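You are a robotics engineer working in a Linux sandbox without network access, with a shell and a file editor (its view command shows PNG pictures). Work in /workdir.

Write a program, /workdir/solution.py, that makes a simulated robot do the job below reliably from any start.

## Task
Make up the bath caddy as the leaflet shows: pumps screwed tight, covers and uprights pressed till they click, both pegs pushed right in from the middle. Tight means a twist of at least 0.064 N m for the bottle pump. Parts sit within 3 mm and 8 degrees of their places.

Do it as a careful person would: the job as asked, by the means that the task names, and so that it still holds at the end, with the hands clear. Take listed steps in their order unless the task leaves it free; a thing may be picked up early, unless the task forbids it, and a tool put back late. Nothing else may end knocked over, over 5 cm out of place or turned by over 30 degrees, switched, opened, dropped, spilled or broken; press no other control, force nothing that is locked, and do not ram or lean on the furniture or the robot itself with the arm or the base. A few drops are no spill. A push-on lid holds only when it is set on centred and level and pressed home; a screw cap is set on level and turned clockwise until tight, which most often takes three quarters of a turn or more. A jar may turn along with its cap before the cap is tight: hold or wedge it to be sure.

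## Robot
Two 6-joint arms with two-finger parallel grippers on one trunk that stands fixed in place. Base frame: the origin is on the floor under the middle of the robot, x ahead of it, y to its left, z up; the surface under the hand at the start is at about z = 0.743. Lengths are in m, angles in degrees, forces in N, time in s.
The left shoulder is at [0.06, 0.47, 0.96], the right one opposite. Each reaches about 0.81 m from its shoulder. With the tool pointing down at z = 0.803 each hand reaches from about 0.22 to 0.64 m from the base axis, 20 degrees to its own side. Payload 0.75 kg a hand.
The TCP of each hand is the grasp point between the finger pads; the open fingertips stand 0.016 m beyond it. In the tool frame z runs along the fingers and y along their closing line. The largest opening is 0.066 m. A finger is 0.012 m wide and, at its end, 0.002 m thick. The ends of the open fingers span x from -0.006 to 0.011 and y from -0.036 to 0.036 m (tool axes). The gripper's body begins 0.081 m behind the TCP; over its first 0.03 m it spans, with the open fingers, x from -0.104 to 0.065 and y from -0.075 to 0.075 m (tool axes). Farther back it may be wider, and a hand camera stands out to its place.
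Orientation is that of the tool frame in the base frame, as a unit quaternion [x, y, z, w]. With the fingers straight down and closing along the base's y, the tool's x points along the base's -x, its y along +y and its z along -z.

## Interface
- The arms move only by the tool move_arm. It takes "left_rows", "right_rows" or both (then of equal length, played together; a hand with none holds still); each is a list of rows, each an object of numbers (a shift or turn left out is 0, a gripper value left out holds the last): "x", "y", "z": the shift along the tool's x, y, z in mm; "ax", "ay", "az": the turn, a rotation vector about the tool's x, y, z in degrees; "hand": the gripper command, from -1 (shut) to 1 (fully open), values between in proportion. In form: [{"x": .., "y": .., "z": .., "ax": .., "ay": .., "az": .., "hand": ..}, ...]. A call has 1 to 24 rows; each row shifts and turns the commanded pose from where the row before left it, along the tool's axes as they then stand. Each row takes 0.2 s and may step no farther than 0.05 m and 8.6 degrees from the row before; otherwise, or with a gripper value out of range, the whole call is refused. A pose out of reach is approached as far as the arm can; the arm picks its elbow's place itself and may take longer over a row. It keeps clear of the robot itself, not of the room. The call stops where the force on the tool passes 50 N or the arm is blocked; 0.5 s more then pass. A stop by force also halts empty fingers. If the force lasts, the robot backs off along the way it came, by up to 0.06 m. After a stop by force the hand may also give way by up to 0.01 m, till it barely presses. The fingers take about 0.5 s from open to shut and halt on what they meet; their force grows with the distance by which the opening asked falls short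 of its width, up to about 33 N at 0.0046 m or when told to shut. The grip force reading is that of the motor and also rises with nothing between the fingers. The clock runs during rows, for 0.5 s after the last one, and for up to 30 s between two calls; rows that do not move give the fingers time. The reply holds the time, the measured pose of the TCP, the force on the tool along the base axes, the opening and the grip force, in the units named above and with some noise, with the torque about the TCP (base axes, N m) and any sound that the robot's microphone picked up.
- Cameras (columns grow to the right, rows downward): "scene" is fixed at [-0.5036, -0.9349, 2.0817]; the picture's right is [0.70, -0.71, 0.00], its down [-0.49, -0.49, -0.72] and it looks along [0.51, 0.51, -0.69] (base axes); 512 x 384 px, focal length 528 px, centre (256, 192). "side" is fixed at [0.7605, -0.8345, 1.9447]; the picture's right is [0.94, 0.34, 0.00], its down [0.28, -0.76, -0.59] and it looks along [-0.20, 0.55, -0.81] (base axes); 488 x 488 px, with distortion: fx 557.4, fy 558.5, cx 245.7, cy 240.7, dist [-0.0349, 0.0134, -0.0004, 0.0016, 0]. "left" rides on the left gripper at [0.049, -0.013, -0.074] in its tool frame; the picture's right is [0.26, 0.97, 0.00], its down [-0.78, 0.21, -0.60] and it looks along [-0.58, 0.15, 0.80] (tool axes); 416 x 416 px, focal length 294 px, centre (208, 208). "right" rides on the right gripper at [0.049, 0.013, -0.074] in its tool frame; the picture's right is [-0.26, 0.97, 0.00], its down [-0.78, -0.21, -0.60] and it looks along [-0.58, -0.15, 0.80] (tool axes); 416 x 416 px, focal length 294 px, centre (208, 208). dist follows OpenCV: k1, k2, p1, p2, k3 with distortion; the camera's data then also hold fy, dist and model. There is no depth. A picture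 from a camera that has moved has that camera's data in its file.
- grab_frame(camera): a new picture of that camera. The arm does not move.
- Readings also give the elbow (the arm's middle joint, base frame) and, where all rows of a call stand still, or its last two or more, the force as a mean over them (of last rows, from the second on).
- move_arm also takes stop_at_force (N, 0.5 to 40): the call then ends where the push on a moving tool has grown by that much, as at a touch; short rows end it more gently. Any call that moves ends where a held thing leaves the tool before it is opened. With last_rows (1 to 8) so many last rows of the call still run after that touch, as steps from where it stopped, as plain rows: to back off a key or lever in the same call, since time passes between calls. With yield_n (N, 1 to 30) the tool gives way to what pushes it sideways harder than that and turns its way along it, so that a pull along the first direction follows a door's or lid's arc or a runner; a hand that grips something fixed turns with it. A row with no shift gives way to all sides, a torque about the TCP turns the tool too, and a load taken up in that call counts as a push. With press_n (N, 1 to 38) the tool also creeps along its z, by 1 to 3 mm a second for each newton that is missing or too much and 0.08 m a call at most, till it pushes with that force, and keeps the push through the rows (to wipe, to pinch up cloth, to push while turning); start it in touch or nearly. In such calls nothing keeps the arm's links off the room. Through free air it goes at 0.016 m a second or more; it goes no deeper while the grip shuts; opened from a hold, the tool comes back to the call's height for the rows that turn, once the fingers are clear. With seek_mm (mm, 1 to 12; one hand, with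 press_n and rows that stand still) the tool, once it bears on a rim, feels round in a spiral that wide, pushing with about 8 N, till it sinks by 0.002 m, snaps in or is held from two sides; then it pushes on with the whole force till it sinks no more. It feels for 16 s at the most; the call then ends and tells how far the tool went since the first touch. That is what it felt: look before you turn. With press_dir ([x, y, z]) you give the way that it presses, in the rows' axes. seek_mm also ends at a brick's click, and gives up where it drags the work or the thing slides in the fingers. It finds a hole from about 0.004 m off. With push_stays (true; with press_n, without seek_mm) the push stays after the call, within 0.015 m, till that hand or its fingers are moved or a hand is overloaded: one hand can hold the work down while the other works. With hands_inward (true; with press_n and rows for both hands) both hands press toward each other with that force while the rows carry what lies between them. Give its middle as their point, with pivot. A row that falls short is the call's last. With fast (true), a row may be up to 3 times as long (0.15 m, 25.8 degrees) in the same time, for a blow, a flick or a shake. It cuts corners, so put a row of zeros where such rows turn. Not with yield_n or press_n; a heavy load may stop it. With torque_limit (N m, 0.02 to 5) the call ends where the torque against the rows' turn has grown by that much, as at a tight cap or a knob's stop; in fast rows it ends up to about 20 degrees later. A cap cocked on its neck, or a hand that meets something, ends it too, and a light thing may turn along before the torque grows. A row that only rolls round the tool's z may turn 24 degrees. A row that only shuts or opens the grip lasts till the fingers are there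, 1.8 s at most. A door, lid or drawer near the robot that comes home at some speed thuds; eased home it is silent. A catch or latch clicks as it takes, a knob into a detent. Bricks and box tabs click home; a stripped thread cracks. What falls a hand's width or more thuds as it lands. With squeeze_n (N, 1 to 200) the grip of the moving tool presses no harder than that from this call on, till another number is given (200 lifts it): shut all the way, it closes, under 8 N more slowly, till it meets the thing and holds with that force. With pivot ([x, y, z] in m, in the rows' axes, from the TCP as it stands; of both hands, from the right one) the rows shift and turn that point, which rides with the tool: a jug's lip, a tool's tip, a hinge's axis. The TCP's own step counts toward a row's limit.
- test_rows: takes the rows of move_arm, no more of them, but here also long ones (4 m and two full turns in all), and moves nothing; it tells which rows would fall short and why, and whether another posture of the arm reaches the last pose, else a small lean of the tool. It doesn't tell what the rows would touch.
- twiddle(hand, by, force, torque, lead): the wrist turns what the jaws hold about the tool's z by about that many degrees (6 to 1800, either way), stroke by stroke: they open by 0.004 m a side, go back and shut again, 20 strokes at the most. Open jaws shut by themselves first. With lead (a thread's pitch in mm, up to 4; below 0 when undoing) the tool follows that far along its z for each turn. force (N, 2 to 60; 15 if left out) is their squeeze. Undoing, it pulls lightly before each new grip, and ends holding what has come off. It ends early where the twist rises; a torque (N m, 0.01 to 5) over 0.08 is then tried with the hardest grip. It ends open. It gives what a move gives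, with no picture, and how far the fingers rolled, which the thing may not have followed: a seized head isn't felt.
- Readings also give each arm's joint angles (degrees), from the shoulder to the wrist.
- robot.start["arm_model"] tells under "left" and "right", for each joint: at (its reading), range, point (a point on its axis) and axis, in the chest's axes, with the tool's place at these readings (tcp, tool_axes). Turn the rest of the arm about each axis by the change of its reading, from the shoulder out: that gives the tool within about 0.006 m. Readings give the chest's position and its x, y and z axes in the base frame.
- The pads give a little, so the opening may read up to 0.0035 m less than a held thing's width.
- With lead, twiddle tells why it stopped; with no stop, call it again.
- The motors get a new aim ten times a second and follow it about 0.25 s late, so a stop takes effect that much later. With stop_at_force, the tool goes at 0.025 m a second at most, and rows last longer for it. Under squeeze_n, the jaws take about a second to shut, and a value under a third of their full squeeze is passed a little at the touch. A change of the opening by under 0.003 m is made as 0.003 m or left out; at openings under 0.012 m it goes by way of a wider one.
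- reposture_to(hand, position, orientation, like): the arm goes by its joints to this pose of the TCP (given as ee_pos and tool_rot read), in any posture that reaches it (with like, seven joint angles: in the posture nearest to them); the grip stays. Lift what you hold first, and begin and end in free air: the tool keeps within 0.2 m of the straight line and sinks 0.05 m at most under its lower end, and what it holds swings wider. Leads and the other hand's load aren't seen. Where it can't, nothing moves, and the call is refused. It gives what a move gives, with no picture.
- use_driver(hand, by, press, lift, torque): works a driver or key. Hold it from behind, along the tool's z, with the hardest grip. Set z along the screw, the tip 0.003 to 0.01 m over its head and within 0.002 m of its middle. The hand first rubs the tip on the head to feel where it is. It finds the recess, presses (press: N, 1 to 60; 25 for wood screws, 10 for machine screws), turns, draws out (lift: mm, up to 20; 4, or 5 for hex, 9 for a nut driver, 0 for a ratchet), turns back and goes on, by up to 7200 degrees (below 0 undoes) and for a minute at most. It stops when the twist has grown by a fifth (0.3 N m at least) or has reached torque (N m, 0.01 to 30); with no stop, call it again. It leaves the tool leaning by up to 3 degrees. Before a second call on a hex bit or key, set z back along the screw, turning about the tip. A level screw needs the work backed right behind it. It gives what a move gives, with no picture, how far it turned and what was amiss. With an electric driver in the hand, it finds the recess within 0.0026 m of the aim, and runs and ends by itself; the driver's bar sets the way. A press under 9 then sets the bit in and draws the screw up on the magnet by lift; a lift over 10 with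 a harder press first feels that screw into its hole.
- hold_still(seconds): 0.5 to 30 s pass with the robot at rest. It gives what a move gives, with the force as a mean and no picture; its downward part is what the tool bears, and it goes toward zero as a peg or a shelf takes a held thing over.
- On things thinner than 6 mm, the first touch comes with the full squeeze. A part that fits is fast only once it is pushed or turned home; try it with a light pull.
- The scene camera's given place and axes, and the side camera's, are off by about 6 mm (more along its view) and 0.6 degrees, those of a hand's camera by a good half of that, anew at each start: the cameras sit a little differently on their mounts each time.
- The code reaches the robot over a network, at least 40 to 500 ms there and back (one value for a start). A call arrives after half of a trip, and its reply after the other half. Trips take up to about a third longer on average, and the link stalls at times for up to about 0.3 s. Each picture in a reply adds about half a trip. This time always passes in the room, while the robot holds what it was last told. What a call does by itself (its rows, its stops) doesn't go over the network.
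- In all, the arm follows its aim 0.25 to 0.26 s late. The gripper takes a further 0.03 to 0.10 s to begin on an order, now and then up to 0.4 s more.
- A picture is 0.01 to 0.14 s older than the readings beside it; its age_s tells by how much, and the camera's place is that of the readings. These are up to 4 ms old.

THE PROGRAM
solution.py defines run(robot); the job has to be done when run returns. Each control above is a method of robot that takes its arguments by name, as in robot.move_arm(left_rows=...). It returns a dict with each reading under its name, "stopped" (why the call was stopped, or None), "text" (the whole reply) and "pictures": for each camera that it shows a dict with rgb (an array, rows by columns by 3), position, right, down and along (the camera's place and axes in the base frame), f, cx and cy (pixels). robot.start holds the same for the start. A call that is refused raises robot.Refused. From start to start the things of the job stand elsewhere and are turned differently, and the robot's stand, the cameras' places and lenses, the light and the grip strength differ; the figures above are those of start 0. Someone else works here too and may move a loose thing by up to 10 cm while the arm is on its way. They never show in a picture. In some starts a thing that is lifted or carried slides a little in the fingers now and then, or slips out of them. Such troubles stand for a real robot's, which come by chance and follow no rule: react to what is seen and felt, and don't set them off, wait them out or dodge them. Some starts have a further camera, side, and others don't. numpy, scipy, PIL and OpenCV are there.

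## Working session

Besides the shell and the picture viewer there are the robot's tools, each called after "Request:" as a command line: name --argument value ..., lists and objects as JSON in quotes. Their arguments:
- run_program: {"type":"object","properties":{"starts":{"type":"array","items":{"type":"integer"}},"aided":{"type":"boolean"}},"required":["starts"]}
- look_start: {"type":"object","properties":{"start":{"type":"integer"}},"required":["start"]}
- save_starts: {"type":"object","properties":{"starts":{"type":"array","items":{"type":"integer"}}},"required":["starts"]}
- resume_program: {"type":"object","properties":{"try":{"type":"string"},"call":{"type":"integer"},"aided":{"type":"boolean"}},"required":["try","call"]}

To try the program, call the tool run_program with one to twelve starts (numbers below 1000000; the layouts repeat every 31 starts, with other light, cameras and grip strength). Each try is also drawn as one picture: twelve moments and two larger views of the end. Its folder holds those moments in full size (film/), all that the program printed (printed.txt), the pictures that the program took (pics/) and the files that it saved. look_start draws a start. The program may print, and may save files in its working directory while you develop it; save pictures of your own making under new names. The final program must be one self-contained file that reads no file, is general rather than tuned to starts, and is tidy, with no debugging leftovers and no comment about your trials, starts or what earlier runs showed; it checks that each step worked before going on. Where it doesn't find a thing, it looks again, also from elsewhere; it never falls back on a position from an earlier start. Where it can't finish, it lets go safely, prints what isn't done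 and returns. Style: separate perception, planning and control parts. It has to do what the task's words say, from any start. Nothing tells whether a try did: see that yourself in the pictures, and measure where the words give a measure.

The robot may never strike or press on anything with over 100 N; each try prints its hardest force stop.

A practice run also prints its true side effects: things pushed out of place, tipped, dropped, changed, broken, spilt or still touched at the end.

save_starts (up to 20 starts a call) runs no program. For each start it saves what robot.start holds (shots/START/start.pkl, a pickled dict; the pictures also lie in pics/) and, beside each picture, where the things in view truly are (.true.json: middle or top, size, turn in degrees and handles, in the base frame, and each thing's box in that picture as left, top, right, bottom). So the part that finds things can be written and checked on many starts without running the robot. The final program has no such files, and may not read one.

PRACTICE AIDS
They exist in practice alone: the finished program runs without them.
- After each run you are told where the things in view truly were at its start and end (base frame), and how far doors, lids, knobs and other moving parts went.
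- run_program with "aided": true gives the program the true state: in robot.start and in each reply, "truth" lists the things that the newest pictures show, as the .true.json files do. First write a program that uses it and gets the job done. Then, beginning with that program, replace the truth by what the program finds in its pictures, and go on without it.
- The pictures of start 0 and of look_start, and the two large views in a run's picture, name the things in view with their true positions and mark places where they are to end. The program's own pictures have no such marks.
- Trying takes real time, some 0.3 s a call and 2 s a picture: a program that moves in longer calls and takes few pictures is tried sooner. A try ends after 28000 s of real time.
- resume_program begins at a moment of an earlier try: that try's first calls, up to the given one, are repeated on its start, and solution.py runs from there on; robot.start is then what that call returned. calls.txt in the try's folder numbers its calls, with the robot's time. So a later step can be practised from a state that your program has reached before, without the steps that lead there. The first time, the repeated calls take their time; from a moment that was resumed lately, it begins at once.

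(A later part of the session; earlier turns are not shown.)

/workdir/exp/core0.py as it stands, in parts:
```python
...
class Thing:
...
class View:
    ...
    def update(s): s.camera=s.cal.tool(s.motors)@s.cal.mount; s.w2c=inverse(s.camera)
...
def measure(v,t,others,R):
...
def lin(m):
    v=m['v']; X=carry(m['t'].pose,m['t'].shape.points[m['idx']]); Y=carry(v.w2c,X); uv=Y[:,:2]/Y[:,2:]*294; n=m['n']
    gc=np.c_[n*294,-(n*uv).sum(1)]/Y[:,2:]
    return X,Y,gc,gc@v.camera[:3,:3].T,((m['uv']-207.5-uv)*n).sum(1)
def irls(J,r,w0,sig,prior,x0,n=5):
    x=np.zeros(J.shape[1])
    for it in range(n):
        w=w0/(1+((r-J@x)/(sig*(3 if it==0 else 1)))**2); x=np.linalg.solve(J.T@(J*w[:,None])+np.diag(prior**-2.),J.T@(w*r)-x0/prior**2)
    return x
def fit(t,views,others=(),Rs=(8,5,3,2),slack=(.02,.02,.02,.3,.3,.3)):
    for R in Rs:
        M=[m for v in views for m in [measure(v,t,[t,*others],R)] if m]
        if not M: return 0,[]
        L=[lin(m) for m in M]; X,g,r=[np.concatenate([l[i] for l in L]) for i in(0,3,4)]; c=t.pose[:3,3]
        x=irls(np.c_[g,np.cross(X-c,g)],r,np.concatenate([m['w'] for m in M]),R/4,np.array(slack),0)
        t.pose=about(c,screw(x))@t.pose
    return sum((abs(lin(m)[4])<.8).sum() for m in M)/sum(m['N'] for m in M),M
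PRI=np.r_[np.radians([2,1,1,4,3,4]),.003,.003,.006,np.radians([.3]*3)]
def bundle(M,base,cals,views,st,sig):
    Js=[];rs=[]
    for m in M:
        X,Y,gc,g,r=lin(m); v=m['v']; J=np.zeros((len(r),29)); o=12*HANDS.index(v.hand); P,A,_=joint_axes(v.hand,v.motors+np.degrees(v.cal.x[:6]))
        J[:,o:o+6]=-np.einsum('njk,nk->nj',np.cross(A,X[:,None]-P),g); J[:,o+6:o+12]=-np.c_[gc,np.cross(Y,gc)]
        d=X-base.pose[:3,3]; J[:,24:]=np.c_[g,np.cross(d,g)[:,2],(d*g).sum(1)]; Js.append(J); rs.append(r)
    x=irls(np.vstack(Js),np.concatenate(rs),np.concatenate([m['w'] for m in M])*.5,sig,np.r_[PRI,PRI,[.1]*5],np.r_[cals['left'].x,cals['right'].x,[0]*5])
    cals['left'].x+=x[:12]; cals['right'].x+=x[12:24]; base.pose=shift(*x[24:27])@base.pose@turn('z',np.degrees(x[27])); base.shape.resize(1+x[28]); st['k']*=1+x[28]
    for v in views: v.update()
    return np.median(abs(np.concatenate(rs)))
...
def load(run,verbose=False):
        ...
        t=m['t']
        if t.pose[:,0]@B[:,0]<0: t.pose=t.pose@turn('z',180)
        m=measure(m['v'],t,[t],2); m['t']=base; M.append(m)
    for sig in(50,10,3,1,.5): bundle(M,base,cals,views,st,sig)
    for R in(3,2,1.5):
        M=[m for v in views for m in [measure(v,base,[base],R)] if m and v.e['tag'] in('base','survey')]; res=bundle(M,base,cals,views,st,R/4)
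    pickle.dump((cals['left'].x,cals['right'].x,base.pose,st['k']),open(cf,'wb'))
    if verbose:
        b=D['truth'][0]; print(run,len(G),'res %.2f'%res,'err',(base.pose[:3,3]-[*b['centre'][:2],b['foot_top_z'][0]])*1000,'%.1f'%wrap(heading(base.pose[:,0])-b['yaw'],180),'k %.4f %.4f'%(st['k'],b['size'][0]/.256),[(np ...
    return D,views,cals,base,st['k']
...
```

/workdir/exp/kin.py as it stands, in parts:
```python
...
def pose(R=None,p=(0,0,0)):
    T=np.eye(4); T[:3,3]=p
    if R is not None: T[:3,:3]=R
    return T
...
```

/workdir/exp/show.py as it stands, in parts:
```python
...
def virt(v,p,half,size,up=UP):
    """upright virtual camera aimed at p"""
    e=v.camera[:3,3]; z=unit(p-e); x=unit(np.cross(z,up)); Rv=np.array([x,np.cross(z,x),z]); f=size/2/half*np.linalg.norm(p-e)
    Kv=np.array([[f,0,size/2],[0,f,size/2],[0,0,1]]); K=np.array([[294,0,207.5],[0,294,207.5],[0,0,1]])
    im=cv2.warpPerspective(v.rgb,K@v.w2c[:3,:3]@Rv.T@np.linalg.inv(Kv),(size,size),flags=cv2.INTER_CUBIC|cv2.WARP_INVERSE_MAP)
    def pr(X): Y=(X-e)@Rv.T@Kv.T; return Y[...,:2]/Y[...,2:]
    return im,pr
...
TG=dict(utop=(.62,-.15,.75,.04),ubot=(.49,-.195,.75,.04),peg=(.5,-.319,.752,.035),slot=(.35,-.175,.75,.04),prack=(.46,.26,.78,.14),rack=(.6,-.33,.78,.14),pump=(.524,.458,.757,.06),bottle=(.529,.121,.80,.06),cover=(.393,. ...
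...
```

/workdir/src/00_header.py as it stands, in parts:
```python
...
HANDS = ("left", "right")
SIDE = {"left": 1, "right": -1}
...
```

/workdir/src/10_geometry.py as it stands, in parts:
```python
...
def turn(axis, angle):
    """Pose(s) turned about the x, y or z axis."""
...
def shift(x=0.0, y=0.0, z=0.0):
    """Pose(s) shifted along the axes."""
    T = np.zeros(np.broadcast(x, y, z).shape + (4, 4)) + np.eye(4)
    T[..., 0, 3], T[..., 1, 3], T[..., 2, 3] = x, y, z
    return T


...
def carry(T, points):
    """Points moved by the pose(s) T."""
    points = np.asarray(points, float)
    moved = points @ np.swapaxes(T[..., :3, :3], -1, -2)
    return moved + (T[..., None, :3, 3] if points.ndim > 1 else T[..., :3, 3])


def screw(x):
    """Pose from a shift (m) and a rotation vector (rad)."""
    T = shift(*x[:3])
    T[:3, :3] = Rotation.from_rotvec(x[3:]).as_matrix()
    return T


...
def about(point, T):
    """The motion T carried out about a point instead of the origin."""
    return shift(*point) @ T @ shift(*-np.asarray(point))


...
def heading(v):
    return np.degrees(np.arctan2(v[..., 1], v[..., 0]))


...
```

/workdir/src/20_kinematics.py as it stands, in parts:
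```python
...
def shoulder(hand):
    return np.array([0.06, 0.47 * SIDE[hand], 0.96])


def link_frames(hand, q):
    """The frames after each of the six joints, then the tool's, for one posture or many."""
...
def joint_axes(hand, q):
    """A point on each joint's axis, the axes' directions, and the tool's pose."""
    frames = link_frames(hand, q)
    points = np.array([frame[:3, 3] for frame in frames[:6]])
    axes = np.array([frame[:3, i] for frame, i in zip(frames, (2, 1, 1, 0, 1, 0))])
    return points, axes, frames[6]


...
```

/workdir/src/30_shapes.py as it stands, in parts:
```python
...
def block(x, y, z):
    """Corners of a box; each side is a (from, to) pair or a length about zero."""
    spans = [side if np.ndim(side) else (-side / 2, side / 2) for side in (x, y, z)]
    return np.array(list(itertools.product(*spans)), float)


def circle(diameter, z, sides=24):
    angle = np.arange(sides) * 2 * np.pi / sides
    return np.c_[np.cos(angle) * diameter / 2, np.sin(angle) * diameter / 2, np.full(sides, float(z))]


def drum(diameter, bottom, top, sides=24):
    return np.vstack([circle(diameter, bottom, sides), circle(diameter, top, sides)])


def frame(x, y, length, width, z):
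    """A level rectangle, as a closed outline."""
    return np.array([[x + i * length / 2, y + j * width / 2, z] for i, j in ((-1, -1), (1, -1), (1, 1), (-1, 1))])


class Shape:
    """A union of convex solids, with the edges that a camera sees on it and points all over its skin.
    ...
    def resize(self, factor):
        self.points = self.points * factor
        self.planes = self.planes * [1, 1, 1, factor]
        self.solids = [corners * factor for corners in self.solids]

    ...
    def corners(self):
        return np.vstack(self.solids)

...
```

View /workdir/tmp/m.png

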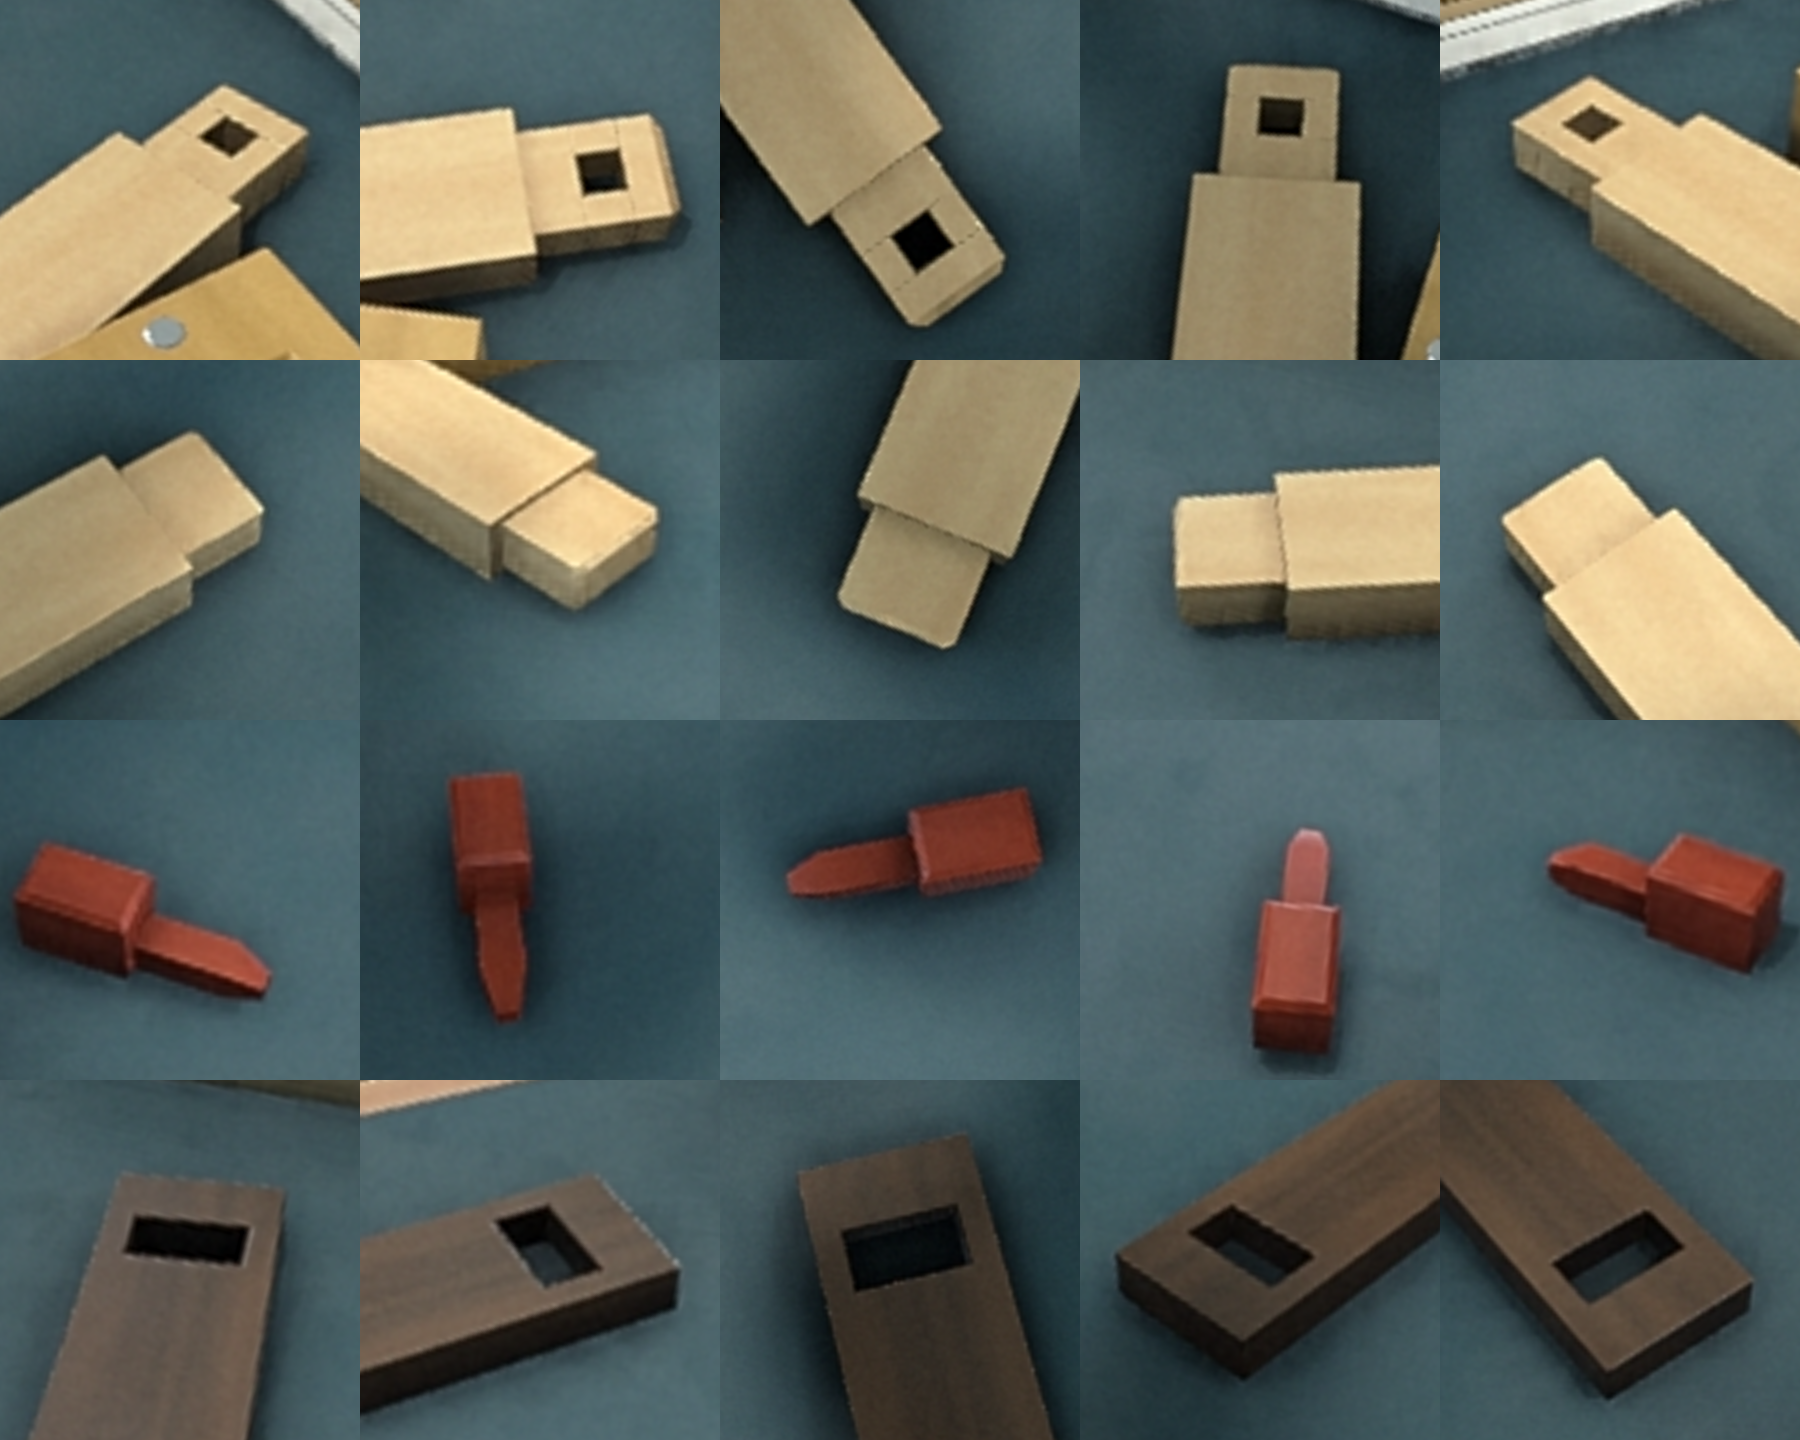

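```bash
cd /workdir && export OMP_NUM_THREADS=1; python3 exp/show.py prack rack pump bottle && cp tmp/m.png tmp/m1.png && python3 - <<'EOF'
exec(open('/workdir/exp/show.py').read().split("\nif __name__=='__main__':\n    D")[0])
D,views,cals,base,k=load('012_start0')
ims=[virt(v,np.array(TG[n][:3]),TG[n][3],360)[0] for n in ('cover','pocket') for v in views if v.e['tag']==n]
a=np.vstack([np.hstack(ims[:5]),np.hstack(ims[5:])])
b=np.hstack([virt(v,np.array([.75,.03*SIDE[v.hand],.9]),.21,900)[0] for v in views if v.e['tag']=='leaflet'])
cv2.imwrite('/workdir/tmp/m.png',np.vstack([a,b[80:-60]])[...,::-1])
EOF
```

```text
(no output)
```

View /workdir/tmp/m1.png

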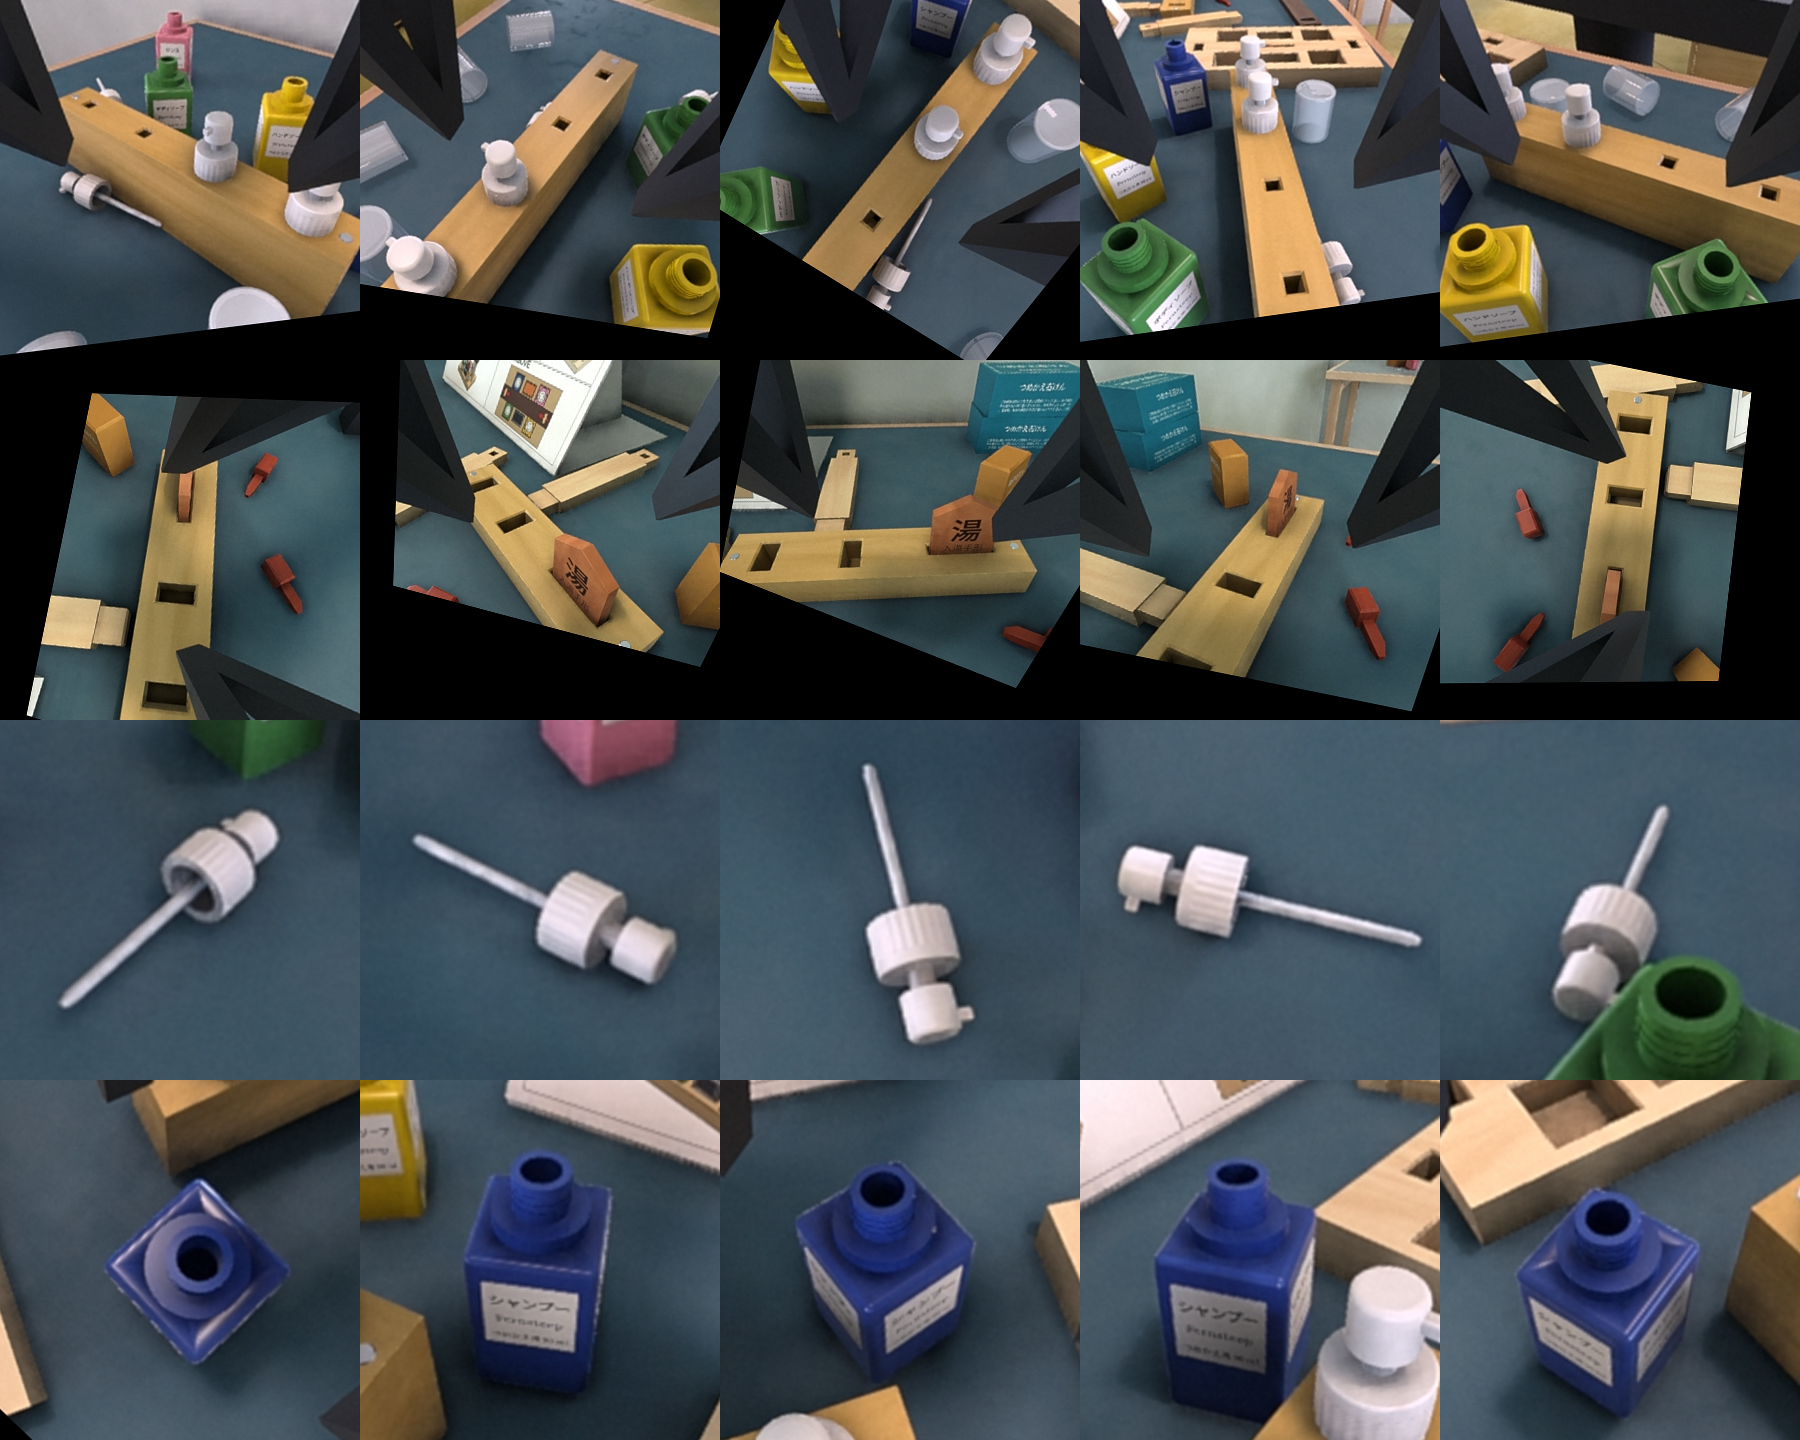

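View /workdir/tmp/m.png

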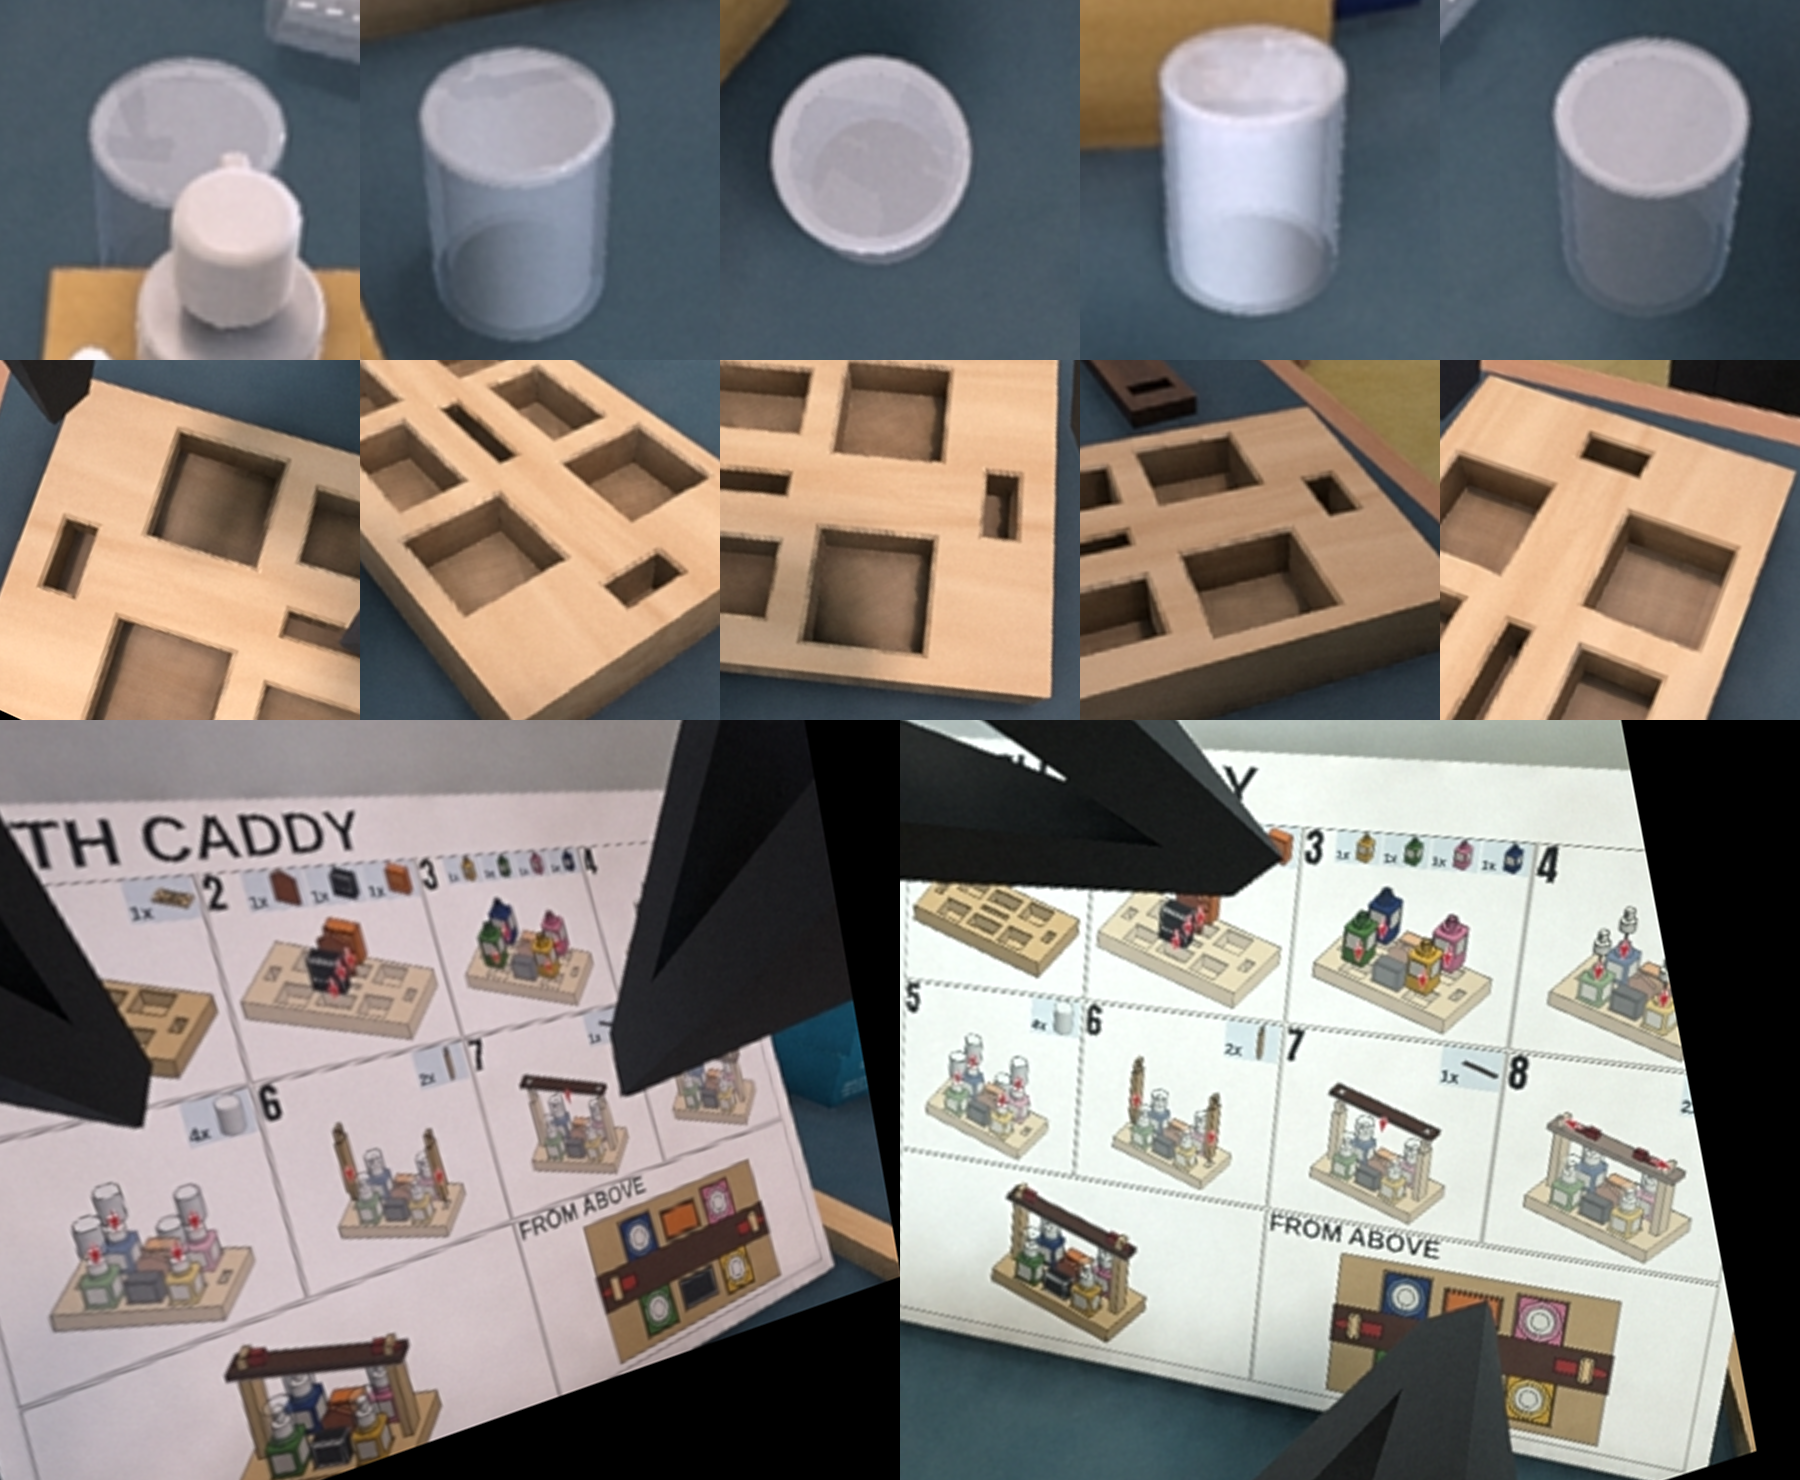

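```bash
cd /workdir && export OMP_NUM_THREADS=1; sed -i "s/^if __name__=='__main__':\$/if __name__=='__main__' and 'show' in sys.argv[0]:/" exp/show.py; cat > exp/shapefit.py <<'EOF'
exec(open('/workdir/exp/show.py').read())
from scipy.spatial import cKDTree
def side(o,x): return np.c_[np.full(len(o),x),o[:,0],o[:,1]][::1 if x>0 else -1]
def m_base(L=256,W=140,H=28,zr=27.3,tl=49,tw=9,mx=107,ml=13,mw=26.5,sy=37.5,sl=51,sw=29.3,bx=61.5,by=37.5,bw=43.3,zf=6):
    marks=[frame(0,0,tl,tw,zr)]
    for s in(-1,1): marks+=[frame(mx*s,0,ml,mw,zr),frame(0,sy*s,sl,sw,zr)]+[frame(bx*s,by*t,bw,bw,zr) for t in(-1,1)]
    return Shape([block(L,W,(0,H))],marks,6)
def m_upright(bt=12,bw=25,z1=22,t=16,w=36,z2=150,tt=10,tw=25,z3=178,hz=167,hw=10,hh=10):
    return Shape([block(bt,bw,(0,z1)),block(t,w,(z1,z2)),block(tt,tw,(z2,z3))],[side(frame(0,hz,hw,hh,0),s*tt/2) for s in(-1,1)],3)
def m_peg(hl=22,hw=14,hh=17,sw=9,sh=8,s1=17,s2=25,tw=4,th=5,s0=0.1):
    return Shape([block((-hl,0),hw,(0,hh)),np.vstack([block((0,s1),sw,(s0,sh)),block((s1,s2),tw,(s0,th))])],[],2.1)
def m_handle(L=260,W=38,H=12,sx=107,sl=12,sw=27): return Shape([block(L,W,(0,H))],[frame(sx*s,0,sl,sw,H) for s in(-1,1)],4.1)
def m_bottle(W=42,H=68,bd=34,bz=74,nd=19,nz=88,hd=14): return Shape([block(W,W,(0,H)),drum(bd,H,bz),drum(nd,bz,nz)],[circle(hd,nz)],4.1)
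def m_pump(td=4.5,cd=26,z1=58,z2=76,sd=8,z3=83,hd=18,z4=98): return Shape([drum(td,0,z1),drum(cd,z1,z2),drum(sd,z2,z3),drum(hd,z3,z4)],[],3.1)
def m_cover(d=38.4,H=51): return Shape([drum(d,0,H)])
def m_soap(L=50,W=28,H=60): return Shape([block(L,W,(0,H))],[],4.1)
def m_token(L=48,T=8,H1=56,L2=14,H=70): return Shape([np.vstack([block(L,T,(0,H1)),block(L2,T,(H1,H))])],[],3.1)
def m_prack(L=250,W=36,H=64,p=66,h=9): return Shape([block(L,W,(0,H))],[frame(p*i,0,h,h,H) for i in(-1.5,-.5,.5,1.5)],4.1)
def m_rack(L=238,W=50,H=26,x1=-85,x2=-20,sl=15,sw=28,x3=65,tl=52,tw=12): return Shape([block(L,W,(0,H))],[frame(x1,0,sl,sw,H),frame(x2,0,sl,sw,H),frame(x3,0,tl,tw,H)],4.1)
import inspect
PAR={n[2:]:{k:float(p.default) for k,p in inspect.signature(f).parameters.items()} for n,f in list(globals().items()) if n.startswith('m_')}
def build(n,k,**kw):
    s=globals()['m_'+n](**{**PAR[n],**kw}); s.resize(k); return s
if __name__=='__main__':
  D,views,cals,base,k=load('012_start0'); D2,v2,_,_,_=load('011_start0')
  for v in v2: v.cal=cals[v.hand]; v.update()
  for v in views: v.mask=[w for w in v2 if w.hand==v.hand][0].mask
  allv=views+v2; views=[v for v in allv if v.e['tag'] not in('grip','own','leaflet')]
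  k=1.031; z=base.pose[2,3]; S={n:build(n,k) for n in PAR}; T=[]
  def add(n,px,py,yaw,R=np.eye(4),dz=0,search=True):
    t=Thing(S[n],shift(.9-py/1000,.65-px/1000,z+dz)@turn('z',yaw)@R); t.n=n; T.append(t); t.free=[0,1,2,3,4,5] if n in('pump','token') else [0,1,5]
    print(n,round(fit(t,views,Rs=(10,8,6,4,3),slack=[.02 if i in t.free else 1e-6 for i in range(6)])[0],2),end='; ')
  add('base',670,478,-1); add('upright',852,423,19,turn('y',90),.008); add('upright',910,269,4,turn('y',90),.008)
  add('peg',968,387,123); add('peg',1076,366,65); add('handle',934,535,-84); add('bottle',525,365,22); add('bottle',410,328,127); add('bottle',302,372,-38)
  add('pump',141,355,-111,turn('y',91),.0135); add('cover',496,500,0); add('soap',1174,482,5); add('soap',1080,202,140); add('prack',388,442,-86); add('rack',960,297,-86); add('token',1028,293,-86,dz=.004)
  print()
  names=[(n,p) for n in PAR for p in PAR[n]]; P0={n:dict(PAR[n]) for n in PAR}
  for it,R in enumerate((6,5,4,3,3,2,2,1.5,1.5)):
    dP={}
    for n in PAR:
        dP[n]=[]
        for p in PAR[n]:
            q=build(n,k,**{p:PAR[n][p]+.003}).points; d=(q[cKDTree(q).query(S[n].points)[1]]-S[n].points)/.003; d[np.linalg.norm(d,axis=1)>.003]=0; dP[n].append(d)
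        dP[n]=np.array(dP[n])
    N=25+6*len(T)+len(names); H=np.zeros((N,N)); b=np.zeros(N); res={}
    for v in views:
        P,A,_=joint_axes(v.hand,v.motors+np.degrees(v.cal.x[:6])); o=12*HANDS.index(v.hand)
        for i,t in enumerate(T):
            if np.linalg.norm(t.pose[:3,3]-v.camera[:3,3])>.5: continue
            m=measure(v,t,T,R)
            if not m: continue
            X,Y,gc,g,r=lin(m)
            J=np.c_[-np.einsum('njk,nk->nj',np.cross(A,X[:,None]-P),g),-gc,-np.cross(Y,gc),g[:,2],g,np.cross(X-t.pose[:3,3],g),np.einsum('pnk,nk->np',dP[t.n][:,m['idx']],g@t.pose[:3,:3])]
            c=np.r_[o:o+12,24,25+6*i:31+6*i,[25+6*len(T)+j for j,a in enumerate(names) if a[0]==t.n]]
            w=m['w']/(1+(r/(R/3))**2); H[np.ix_(c,c)]+=J.T@(J*w[:,None]); b[c]+=J.T@(w*r); res.setdefault(t.n,[]).append(r)
    pr=np.r_[PRI,PRI,.1,[.05 if j in t.free else 1e-7 for t in T for j in range(6)],[1]*len(names)]
    b[:24]-=np.r_[cals['left'].x,cals['right'].x]/pr[:24]**2
    x=np.linalg.solve(H+np.diag(pr**-2),b)*1.2
    cals['left'].x+=x[:12]; cals['right'].x+=x[12:24]
    for v in allv: v.update()
    for (n,p),d in zip(names,x[25+6*len(T):]): PAR[n][p]+=d
    S={n:build(n,k) for n in PAR}
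    for i,t in enumerate(T): t.pose=shift(z=x[24])@about(t.pose[:3,3],screw(x[25+6*i:31+6*i]))@t.pose; t.shape=S[t.n]
  for n in PAR: print(n,'res %.2f'%np.median(abs(np.concatenate(res[n]))),' '.join(f'{p}={v:.1f}' for p,v in PAR[n].items()))
  print([(np.degrees(c.x[:6]),c.x[6:9]*1000,np.degrees(c.x[9:])) for c in cals.values()])
  for t in T:
    c=carry(t.pose,(t.shape.corners.min(0)+t.shape.corners.max(0))/2); d=np.array([c-a['centre'] for a in D['truth']]); d=d[np.linalg.norm(d,axis=1).argmin()]
    print(t.n,d*1000 if np.linalg.norm(d)<.02 else ('at',c*1000,heading(t.pose[:,0]).round(1)),end='; ')
  pickle.dump((cals['left'].x,cals['right'].x,T[0].pose,k),open('/workdir/runs/012_start0/cal.pkl','wb'))
  pickle.dump([(t.n,t.pose) for t in T],open('/workdir/tmp/things0.pkl','wb'))
EOF
time python3 exp/shapefit.py
```

```text
base 0.78; upright 0.57; upright 0.41; peg 0.64; peg 0.54; handle 0.65; bottle 0.36; bottle 0.37; bottle 0.32; pump 0.39; cover 0.64; soap 0.58; soap 0.61; prack 0.43; rack 0.45; token 0.35; 
base res 0.23 L=256.4 W=140.3 H=27.6 zr=25.5 tl=50.1 tw=9.8 mx=107.9 ml=13.0 mw=26.6 sy=38.1 sl=51.8 sw=29.9 bx=61.9 by=37.9 bw=43.7 zf=6.0
upright res 0.24 bt=11.3 bw=26.2 z1=21.8 t=15.5 w=34.4 z2=146.8 tt=11.2 tw=24.4 z3=176.2 hz=163.4 hw=9.5 hh=9.3
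peg res 0.34 hl=21.7 hw=13.8 hh=15.8 sw=8.0 sh=7.7 s1=17.9 s2=24.8 tw=4.1 th=3.9 s0=6.7
handle res 0.30 L=260.0 W=37.9 H=11.5 sx=108.2 sl=13.4 sw=25.1
bottle res 0.38 W=40.7 H=65.3 bd=31.3 bz=73.3 nd=12.1 nz=87.4 hd=12.2
pump res 0.24 td=4.2 cd=26.5 z1=59.1 z2=76.2 sd=8.3 z3=83.0 hd=15.9 z4=96.9
cover res 0.28 d=38.8 H=49.0
soap res 0.39 L=49.8 W=28.0 H=58.9
token res 0.31 L=47.9 T=8.2 H1=57.3 L2=2.8 H=68.7
prack res 0.23 L=250.6 W=36.3 H=65.6 p=65.3 h=9.4
rack res 0.33 L=230.4 W=52.3 H=25.2 x1=-84.9 x2=-19.9 sl=14.5 sw=28.4 x3=64.7 tl=52.1 tw=12.4
[(array([ 0.92,  0.33, -0.55, -1.5 ,  0.05,  2.81]), array([ 0.17, -0.95, -1.51]), array([-0.13,  0.01,  0.03])), (array([-0.24, -0.05, -0.05,  1.73, -2.52,  4.46]), array([-1.91, -0.64,  4.27]), array([-0.  , -0.09, -0.02]))]
base [ 6.01  1.97 -0.23]; upright ('at', array([ 559.87, -175.58,  751.57]), np.float64(19.8)); upright ('at', array([ 721.18, -255.53,  751.57]), np.float64(4.8)); peg [ 8.44  2.27 -0.3 ]; peg [ 9.47  2.75 -0.3 ]; handle [ 7.67  1.36 -0.51]; bottle [ 5.66  2.87 -0.36]; bottle [ 4.73  3.07 -0.36]; bottle [ 3.76  3.11 -0.36]; pump [ 2.06  2.41 -0.08]; cover [ 5.52  1.29 -1.19]; soap [ 9.1   2.06 -0.09]; soap [ 8.91  3.95 -0.09]; prack ('at', array([456.09, 259.75, 777.39]), np.float64(-85.8)); rack ('at', array([ 597.91, -311.3 ,  756.57]), np.float64(-85.8)); token [ 8.41  3.64 -0.01]; 
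real	0m18.982s
user	0m18.874s
sys	0m0.104s
```

```bash
cd /workdir && export OMP_NUM_THREADS=1; python3 - <<'EOF'
import re
s=open('/workdir/exp/shapefit.py').read()
new=dict(base="L=256 W=140 H=28 zr=26.0 tl=50 tw=9.8 mx=108 ml=13.0 mw=26.6 sy=38 sl=51.8 sw=29.9 bx=62 by=38 bw=43.7",
upright="bt=12 bw=26 z1=22 t=16 w=34 z2=147 tt=12 tw=24 z3=177 hz=163.4 hw=9.5 hh=9.3",
peg="hl=22 hw=14 hh=17 sw=8.0 sh=8 s1=18 s2=25 tw=4.1 th=4.5 s0=0.2",handle="L=260 W=38 H=12 sx=108 sl=13.4 sw=25.1",
bottle="W=42 H=66 bd=33 bz=73.3 nd=19 nz=88 hd=13",pump="td=4.2 cd=26.5 z1=59.1 z2=76.2 sd=8.3 z3=83.0 hd=16 z4=97.5",token="L=48 T=8 H1=57.3 L2=2.8 H=70",prack="L=250.6 W=36.3 H=65.6 p=65.3 h=9.4",rack="L=230.4 W=52.3 H=25.2 x1=-84.9 x2=-19.9 sl=14.5 sw=28.4 x3=64.7 tl=52.1 tw=12.4")
for n,v in new.items(): s=re.sub(r'def m_%s\([^)]*\)'%n,'def m_%s(%s)'%(n,v.replace(' ',',')),s)
s=s.replace("enumerate((6,5,4,3,3,2,2,1.5,1.5))","enumerate((3,2,2,2,1.5,1.5))")
open('/workdir/exp/shapefit.py','w').write(s)
EOF
python3 exp/shapefit.py | head -12; cat > exp/poe.py <<'EOF'
exec(open('/workdir/exp/shapefit.py').read().split("if __name__=='__main__':\n  D,")[0])
for run in ['012_start0']+[f'011_start{i}' for i in (1,2,3,5,7,8)]:
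  D,views,cals,base,k=load(run)
  if run[:3]=='012':
    D2,v2,_,_,_=load('011_start0')
    for v in v2: v.cal=cals[v.hand]; v.update()
    for v in views: v.mask=[w for w in v2 if w.hand==v.hand][0].mask
    views=[v for v in views+v2 if v.e['tag'] not in('grip','own','leaflet')]
    T=[Thing(build(n,k),p) for n,p in pickle.load(open('/workdir/tmp/things0.pkl','rb'))]
  else: T=[Thing(build('base',k),base.pose)]
  Js=[];rs=[];ws=[]
  for v in views:
    F=link_frames(v.hand,v.motors+np.degrees(v.cal.x[:6])); F=[shift(*shoulder(v.hand)),*F[:5],v.camera]
    for i,t in enumerate(T):
        m=measure(v,t,T,2.5)
        if not m: continue
        X,Y,gc,g,r=[a[::2] for a in lin(m)]; J=np.zeros((len(r),86+3*len(T)),'f4'); o=42*HANDS.index(v.hand)
        J[:,o:o+42]=-np.hstack([np.c_[g@f[:3,:3]*.001,np.cross(X-f[:3,3],g)@f[:3,:3]/57.3] for f in F])
        d=X-t.pose[:3,3]; J[:,84]=g[:,2]*.001; J[:,85]=(d*g).sum(1)*.01; J[:,86+3*i:89+3*i]=np.c_[g[:,:2]*.001,np.cross(d,g)[:,2]/57.3]
        Js.append(J);rs.append(r);ws.append(m['w'][::2])
  J=np.vstack(Js).astype(float);r=np.concatenate(rs);w0=np.concatenate(ws)
  std=[5,10,22,27,34,36,37,38,39,40,41]; print(run)
  for name,ex in dict(none=[],sh_t=[0,1,2],sh_r=[3,4],sh=[0,1,2,3,4],links=[0,1,2,12,14,18],all=[i for i in range(36) if i not in std and i!=33]).items():
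    c=np.r_[std,33,np.array(std)+42,75,84:J.shape[1],ex,np.array(ex)+42].astype(int); pr=np.full(len(c),30.); n=2*len(ex)
    if n: pr[-n:]=[1 if e%6<3 else .1 for e in ex]*2
    x=irls(J[:,c],r,w0,.6,pr,0); e=r-J[:,c]@x
    print('  ',name,'%.3f %.0f'%(np.median(abs(e)),(w0*np.log1p((e/.6)**2)).sum()),x[-n:] if 0<n<20 else '')
EOF
python3 exp/poe.py
```

```text
base 0.88; upright 0.8; upright 0.57; peg 0.7; peg 0.71; handle 0.77; bottle 0.45; bottle 0.53; bottle 0.41; pump 0.6; cover 0.67; soap 0.57; soap 0.61; prack 0.77; rack 0.77; token 0.49; 
base res 0.24 L=256.4 W=140.3 H=27.5 zr=25.6 tl=49.8 tw=9.5 mx=108.0 ml=13.0 mw=27.0 sy=37.9 sl=51.8 sw=29.7 bx=62.0 by=37.9 bw=43.8
upright res 0.25 bt=11.3 bw=26.2 z1=21.7 t=15.5 w=34.3 z2=146.8 tt=11.2 tw=24.4 z3=176.2 hz=163.4 hw=9.5 hh=9.3
peg res 0.31 hl=21.7 hw=13.8 hh=15.8 sw=8.1 sh=7.8 s1=18.3 s2=24.8 tw=4.1 th=3.8 s0=0.3
handle res 0.30 L=260.0 W=37.9 H=11.5 sx=108.2 sl=13.4 sw=25.1
bottle res 0.39 W=40.7 H=65.3 bd=31.3 bz=73.3 nd=18.3 nz=87.4 hd=12.2
pump res 0.24 td=4.2 cd=26.5 z1=59.0 z2=76.2 sd=8.2 z3=83.0 hd=15.9 z4=96.9
cover res 0.28 d=38.8 H=49.0
soap res 0.40 L=49.8 W=28.0 H=58.9
token res 0.30 L=47.9 T=8.2 H1=57.9 L2=1.9 H=69.4
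prack res 0.23 L=250.6 W=36.3 H=65.6 p=65.2 h=9.5
rack res 0.33 L=230.4 W=52.3 H=25.2 x1=-84.9 x2=-19.9 sl=14.5 sw=28.4 x3=64.7 tl=52.1 tw=12.4
012_start0
   none 0.349 27935 
   sh_t 0.339 27262 [ 0.    0.81 -0.59 -0.   -0.81  0.59]
   sh_r 0.343 27691 [-0.04 -0.06  0.08  0.01]
   sh 0.318 26339 [-0.    1.21 -1.07 -0.11 -0.13  0.   -1.21  1.07  0.12  0.09]
   links 0.337 27150 [ 0.01 -0.1  -0.74 -0.05 -0.28 -0.78  0.01  0.1   0.74 -0.17 -0.86 -0.42]
   all 0.302 25603 
011_start1
   none 0.200 700 
   sh_t 0.192 668 [ 0.    0.89 -0.18  0.   -0.89  0.18]
   sh_r 0.192 675 [ 0.17 -0.06 -0.01 -0.01]
   sh 0.190 657 [ 0.    0.82  0.03  0.11 -0.04  0.   -0.82 -0.03  0.04  0.  ]
   links 0.188 660 [ 0.    0.44 -0.37 -0.14 -0.68 -0.42  0.   -0.44  0.37 -0.   -0.01 -0.25]
   all 0.173 608 
011_start2
   none 0.195 737 
   sh_t 0.172 663 [-0.    1.06 -1.34  0.   -1.06  1.33]
   sh_r 0.168 643 [ 0.02  0.16 -0.08 -0.27]
   sh 0.155 612 [ 0.    0.99 -0.73 -0.03  0.13 -0.   -0.99  0.73 -0.05 -0.23]
   links 0.170 657 [ 0.    0.57 -0.94 -0.03 -0.15 -0.18  0.   -0.57  0.94 -0.08 -0.42 -1.02]
   all 0.138 575 
011_start3
   none 0.189 790 
   sh_t 0.184 776 [-0.   -0.71 -0.06 -0.    0.71  0.06]
   sh_r 0.187 776 [ 0.13 -0.03  0.03 -0.03]
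   sh 0.181 756 [-0.   -0.83  0.07  0.15 -0.03 -0.    0.83 -0.07 -0.   -0.04]
   links 0.186 766 [-0.   -0.36  0.31  0.04  0.2   0.83 -0.    0.36 -0.31  0.07  0.37 -0.3 ]
   all 0.163 664 
011_start5
   none 0.284 934 
   sh_t 0.279 908 [-0.   -0.95  0.42 -0.    0.95 -0.43]
   sh_r 0.275 915 [-0.03 -0.01 -0.14 -0.07]
   sh 0.264 862 [-0.   -1.36  0.24  0.03 -0.05 -0.    1.36 -0.24 -0.21 -0.11]
   links 0.278 905 [-0.   -0.5   0.45  0.04  0.21  0.54 -0.    0.5  -0.45  0.07  0.34  0.47]
   all 0.170 518 
011_start7
   none 0.264 989 
   sh_t 0.252 972 [ 0.    0.56  0.71  0.   -0.56 -0.71]
   sh_r 0.240 943 [ 0.11 -0.18  0.02  0.12]
   sh 0.236 936 [ 0.    0.53  0.36  0.11 -0.16  0.   -0.53 -0.37  0.05  0.1 ]
   links 0.254 970 [ 0.    0.29  0.64 -0.06 -0.3  -0.3   0.   -0.29 -0.64  0.01  0.08 -0.39]
   all 0.178 634 
011_start8
   none 0.196 880 
   sh_t 0.191 868 [-0.   -0.43  0.54 -0.    0.43 -0.54]
   sh_r 0.189 859 [0.07 0.01 0.02 0.15]
   sh 0.186 850 [ 0.   -0.47  0.41  0.1   0.03 -0.    0.47 -0.41  0.01  0.12]
   links 0.189 859 [-0.   -0.25  0.49 -0.04 -0.22  0.5  -0.    0.25 -0.49  0.1   0.51 -0.03]
   all 0.180 805 
```

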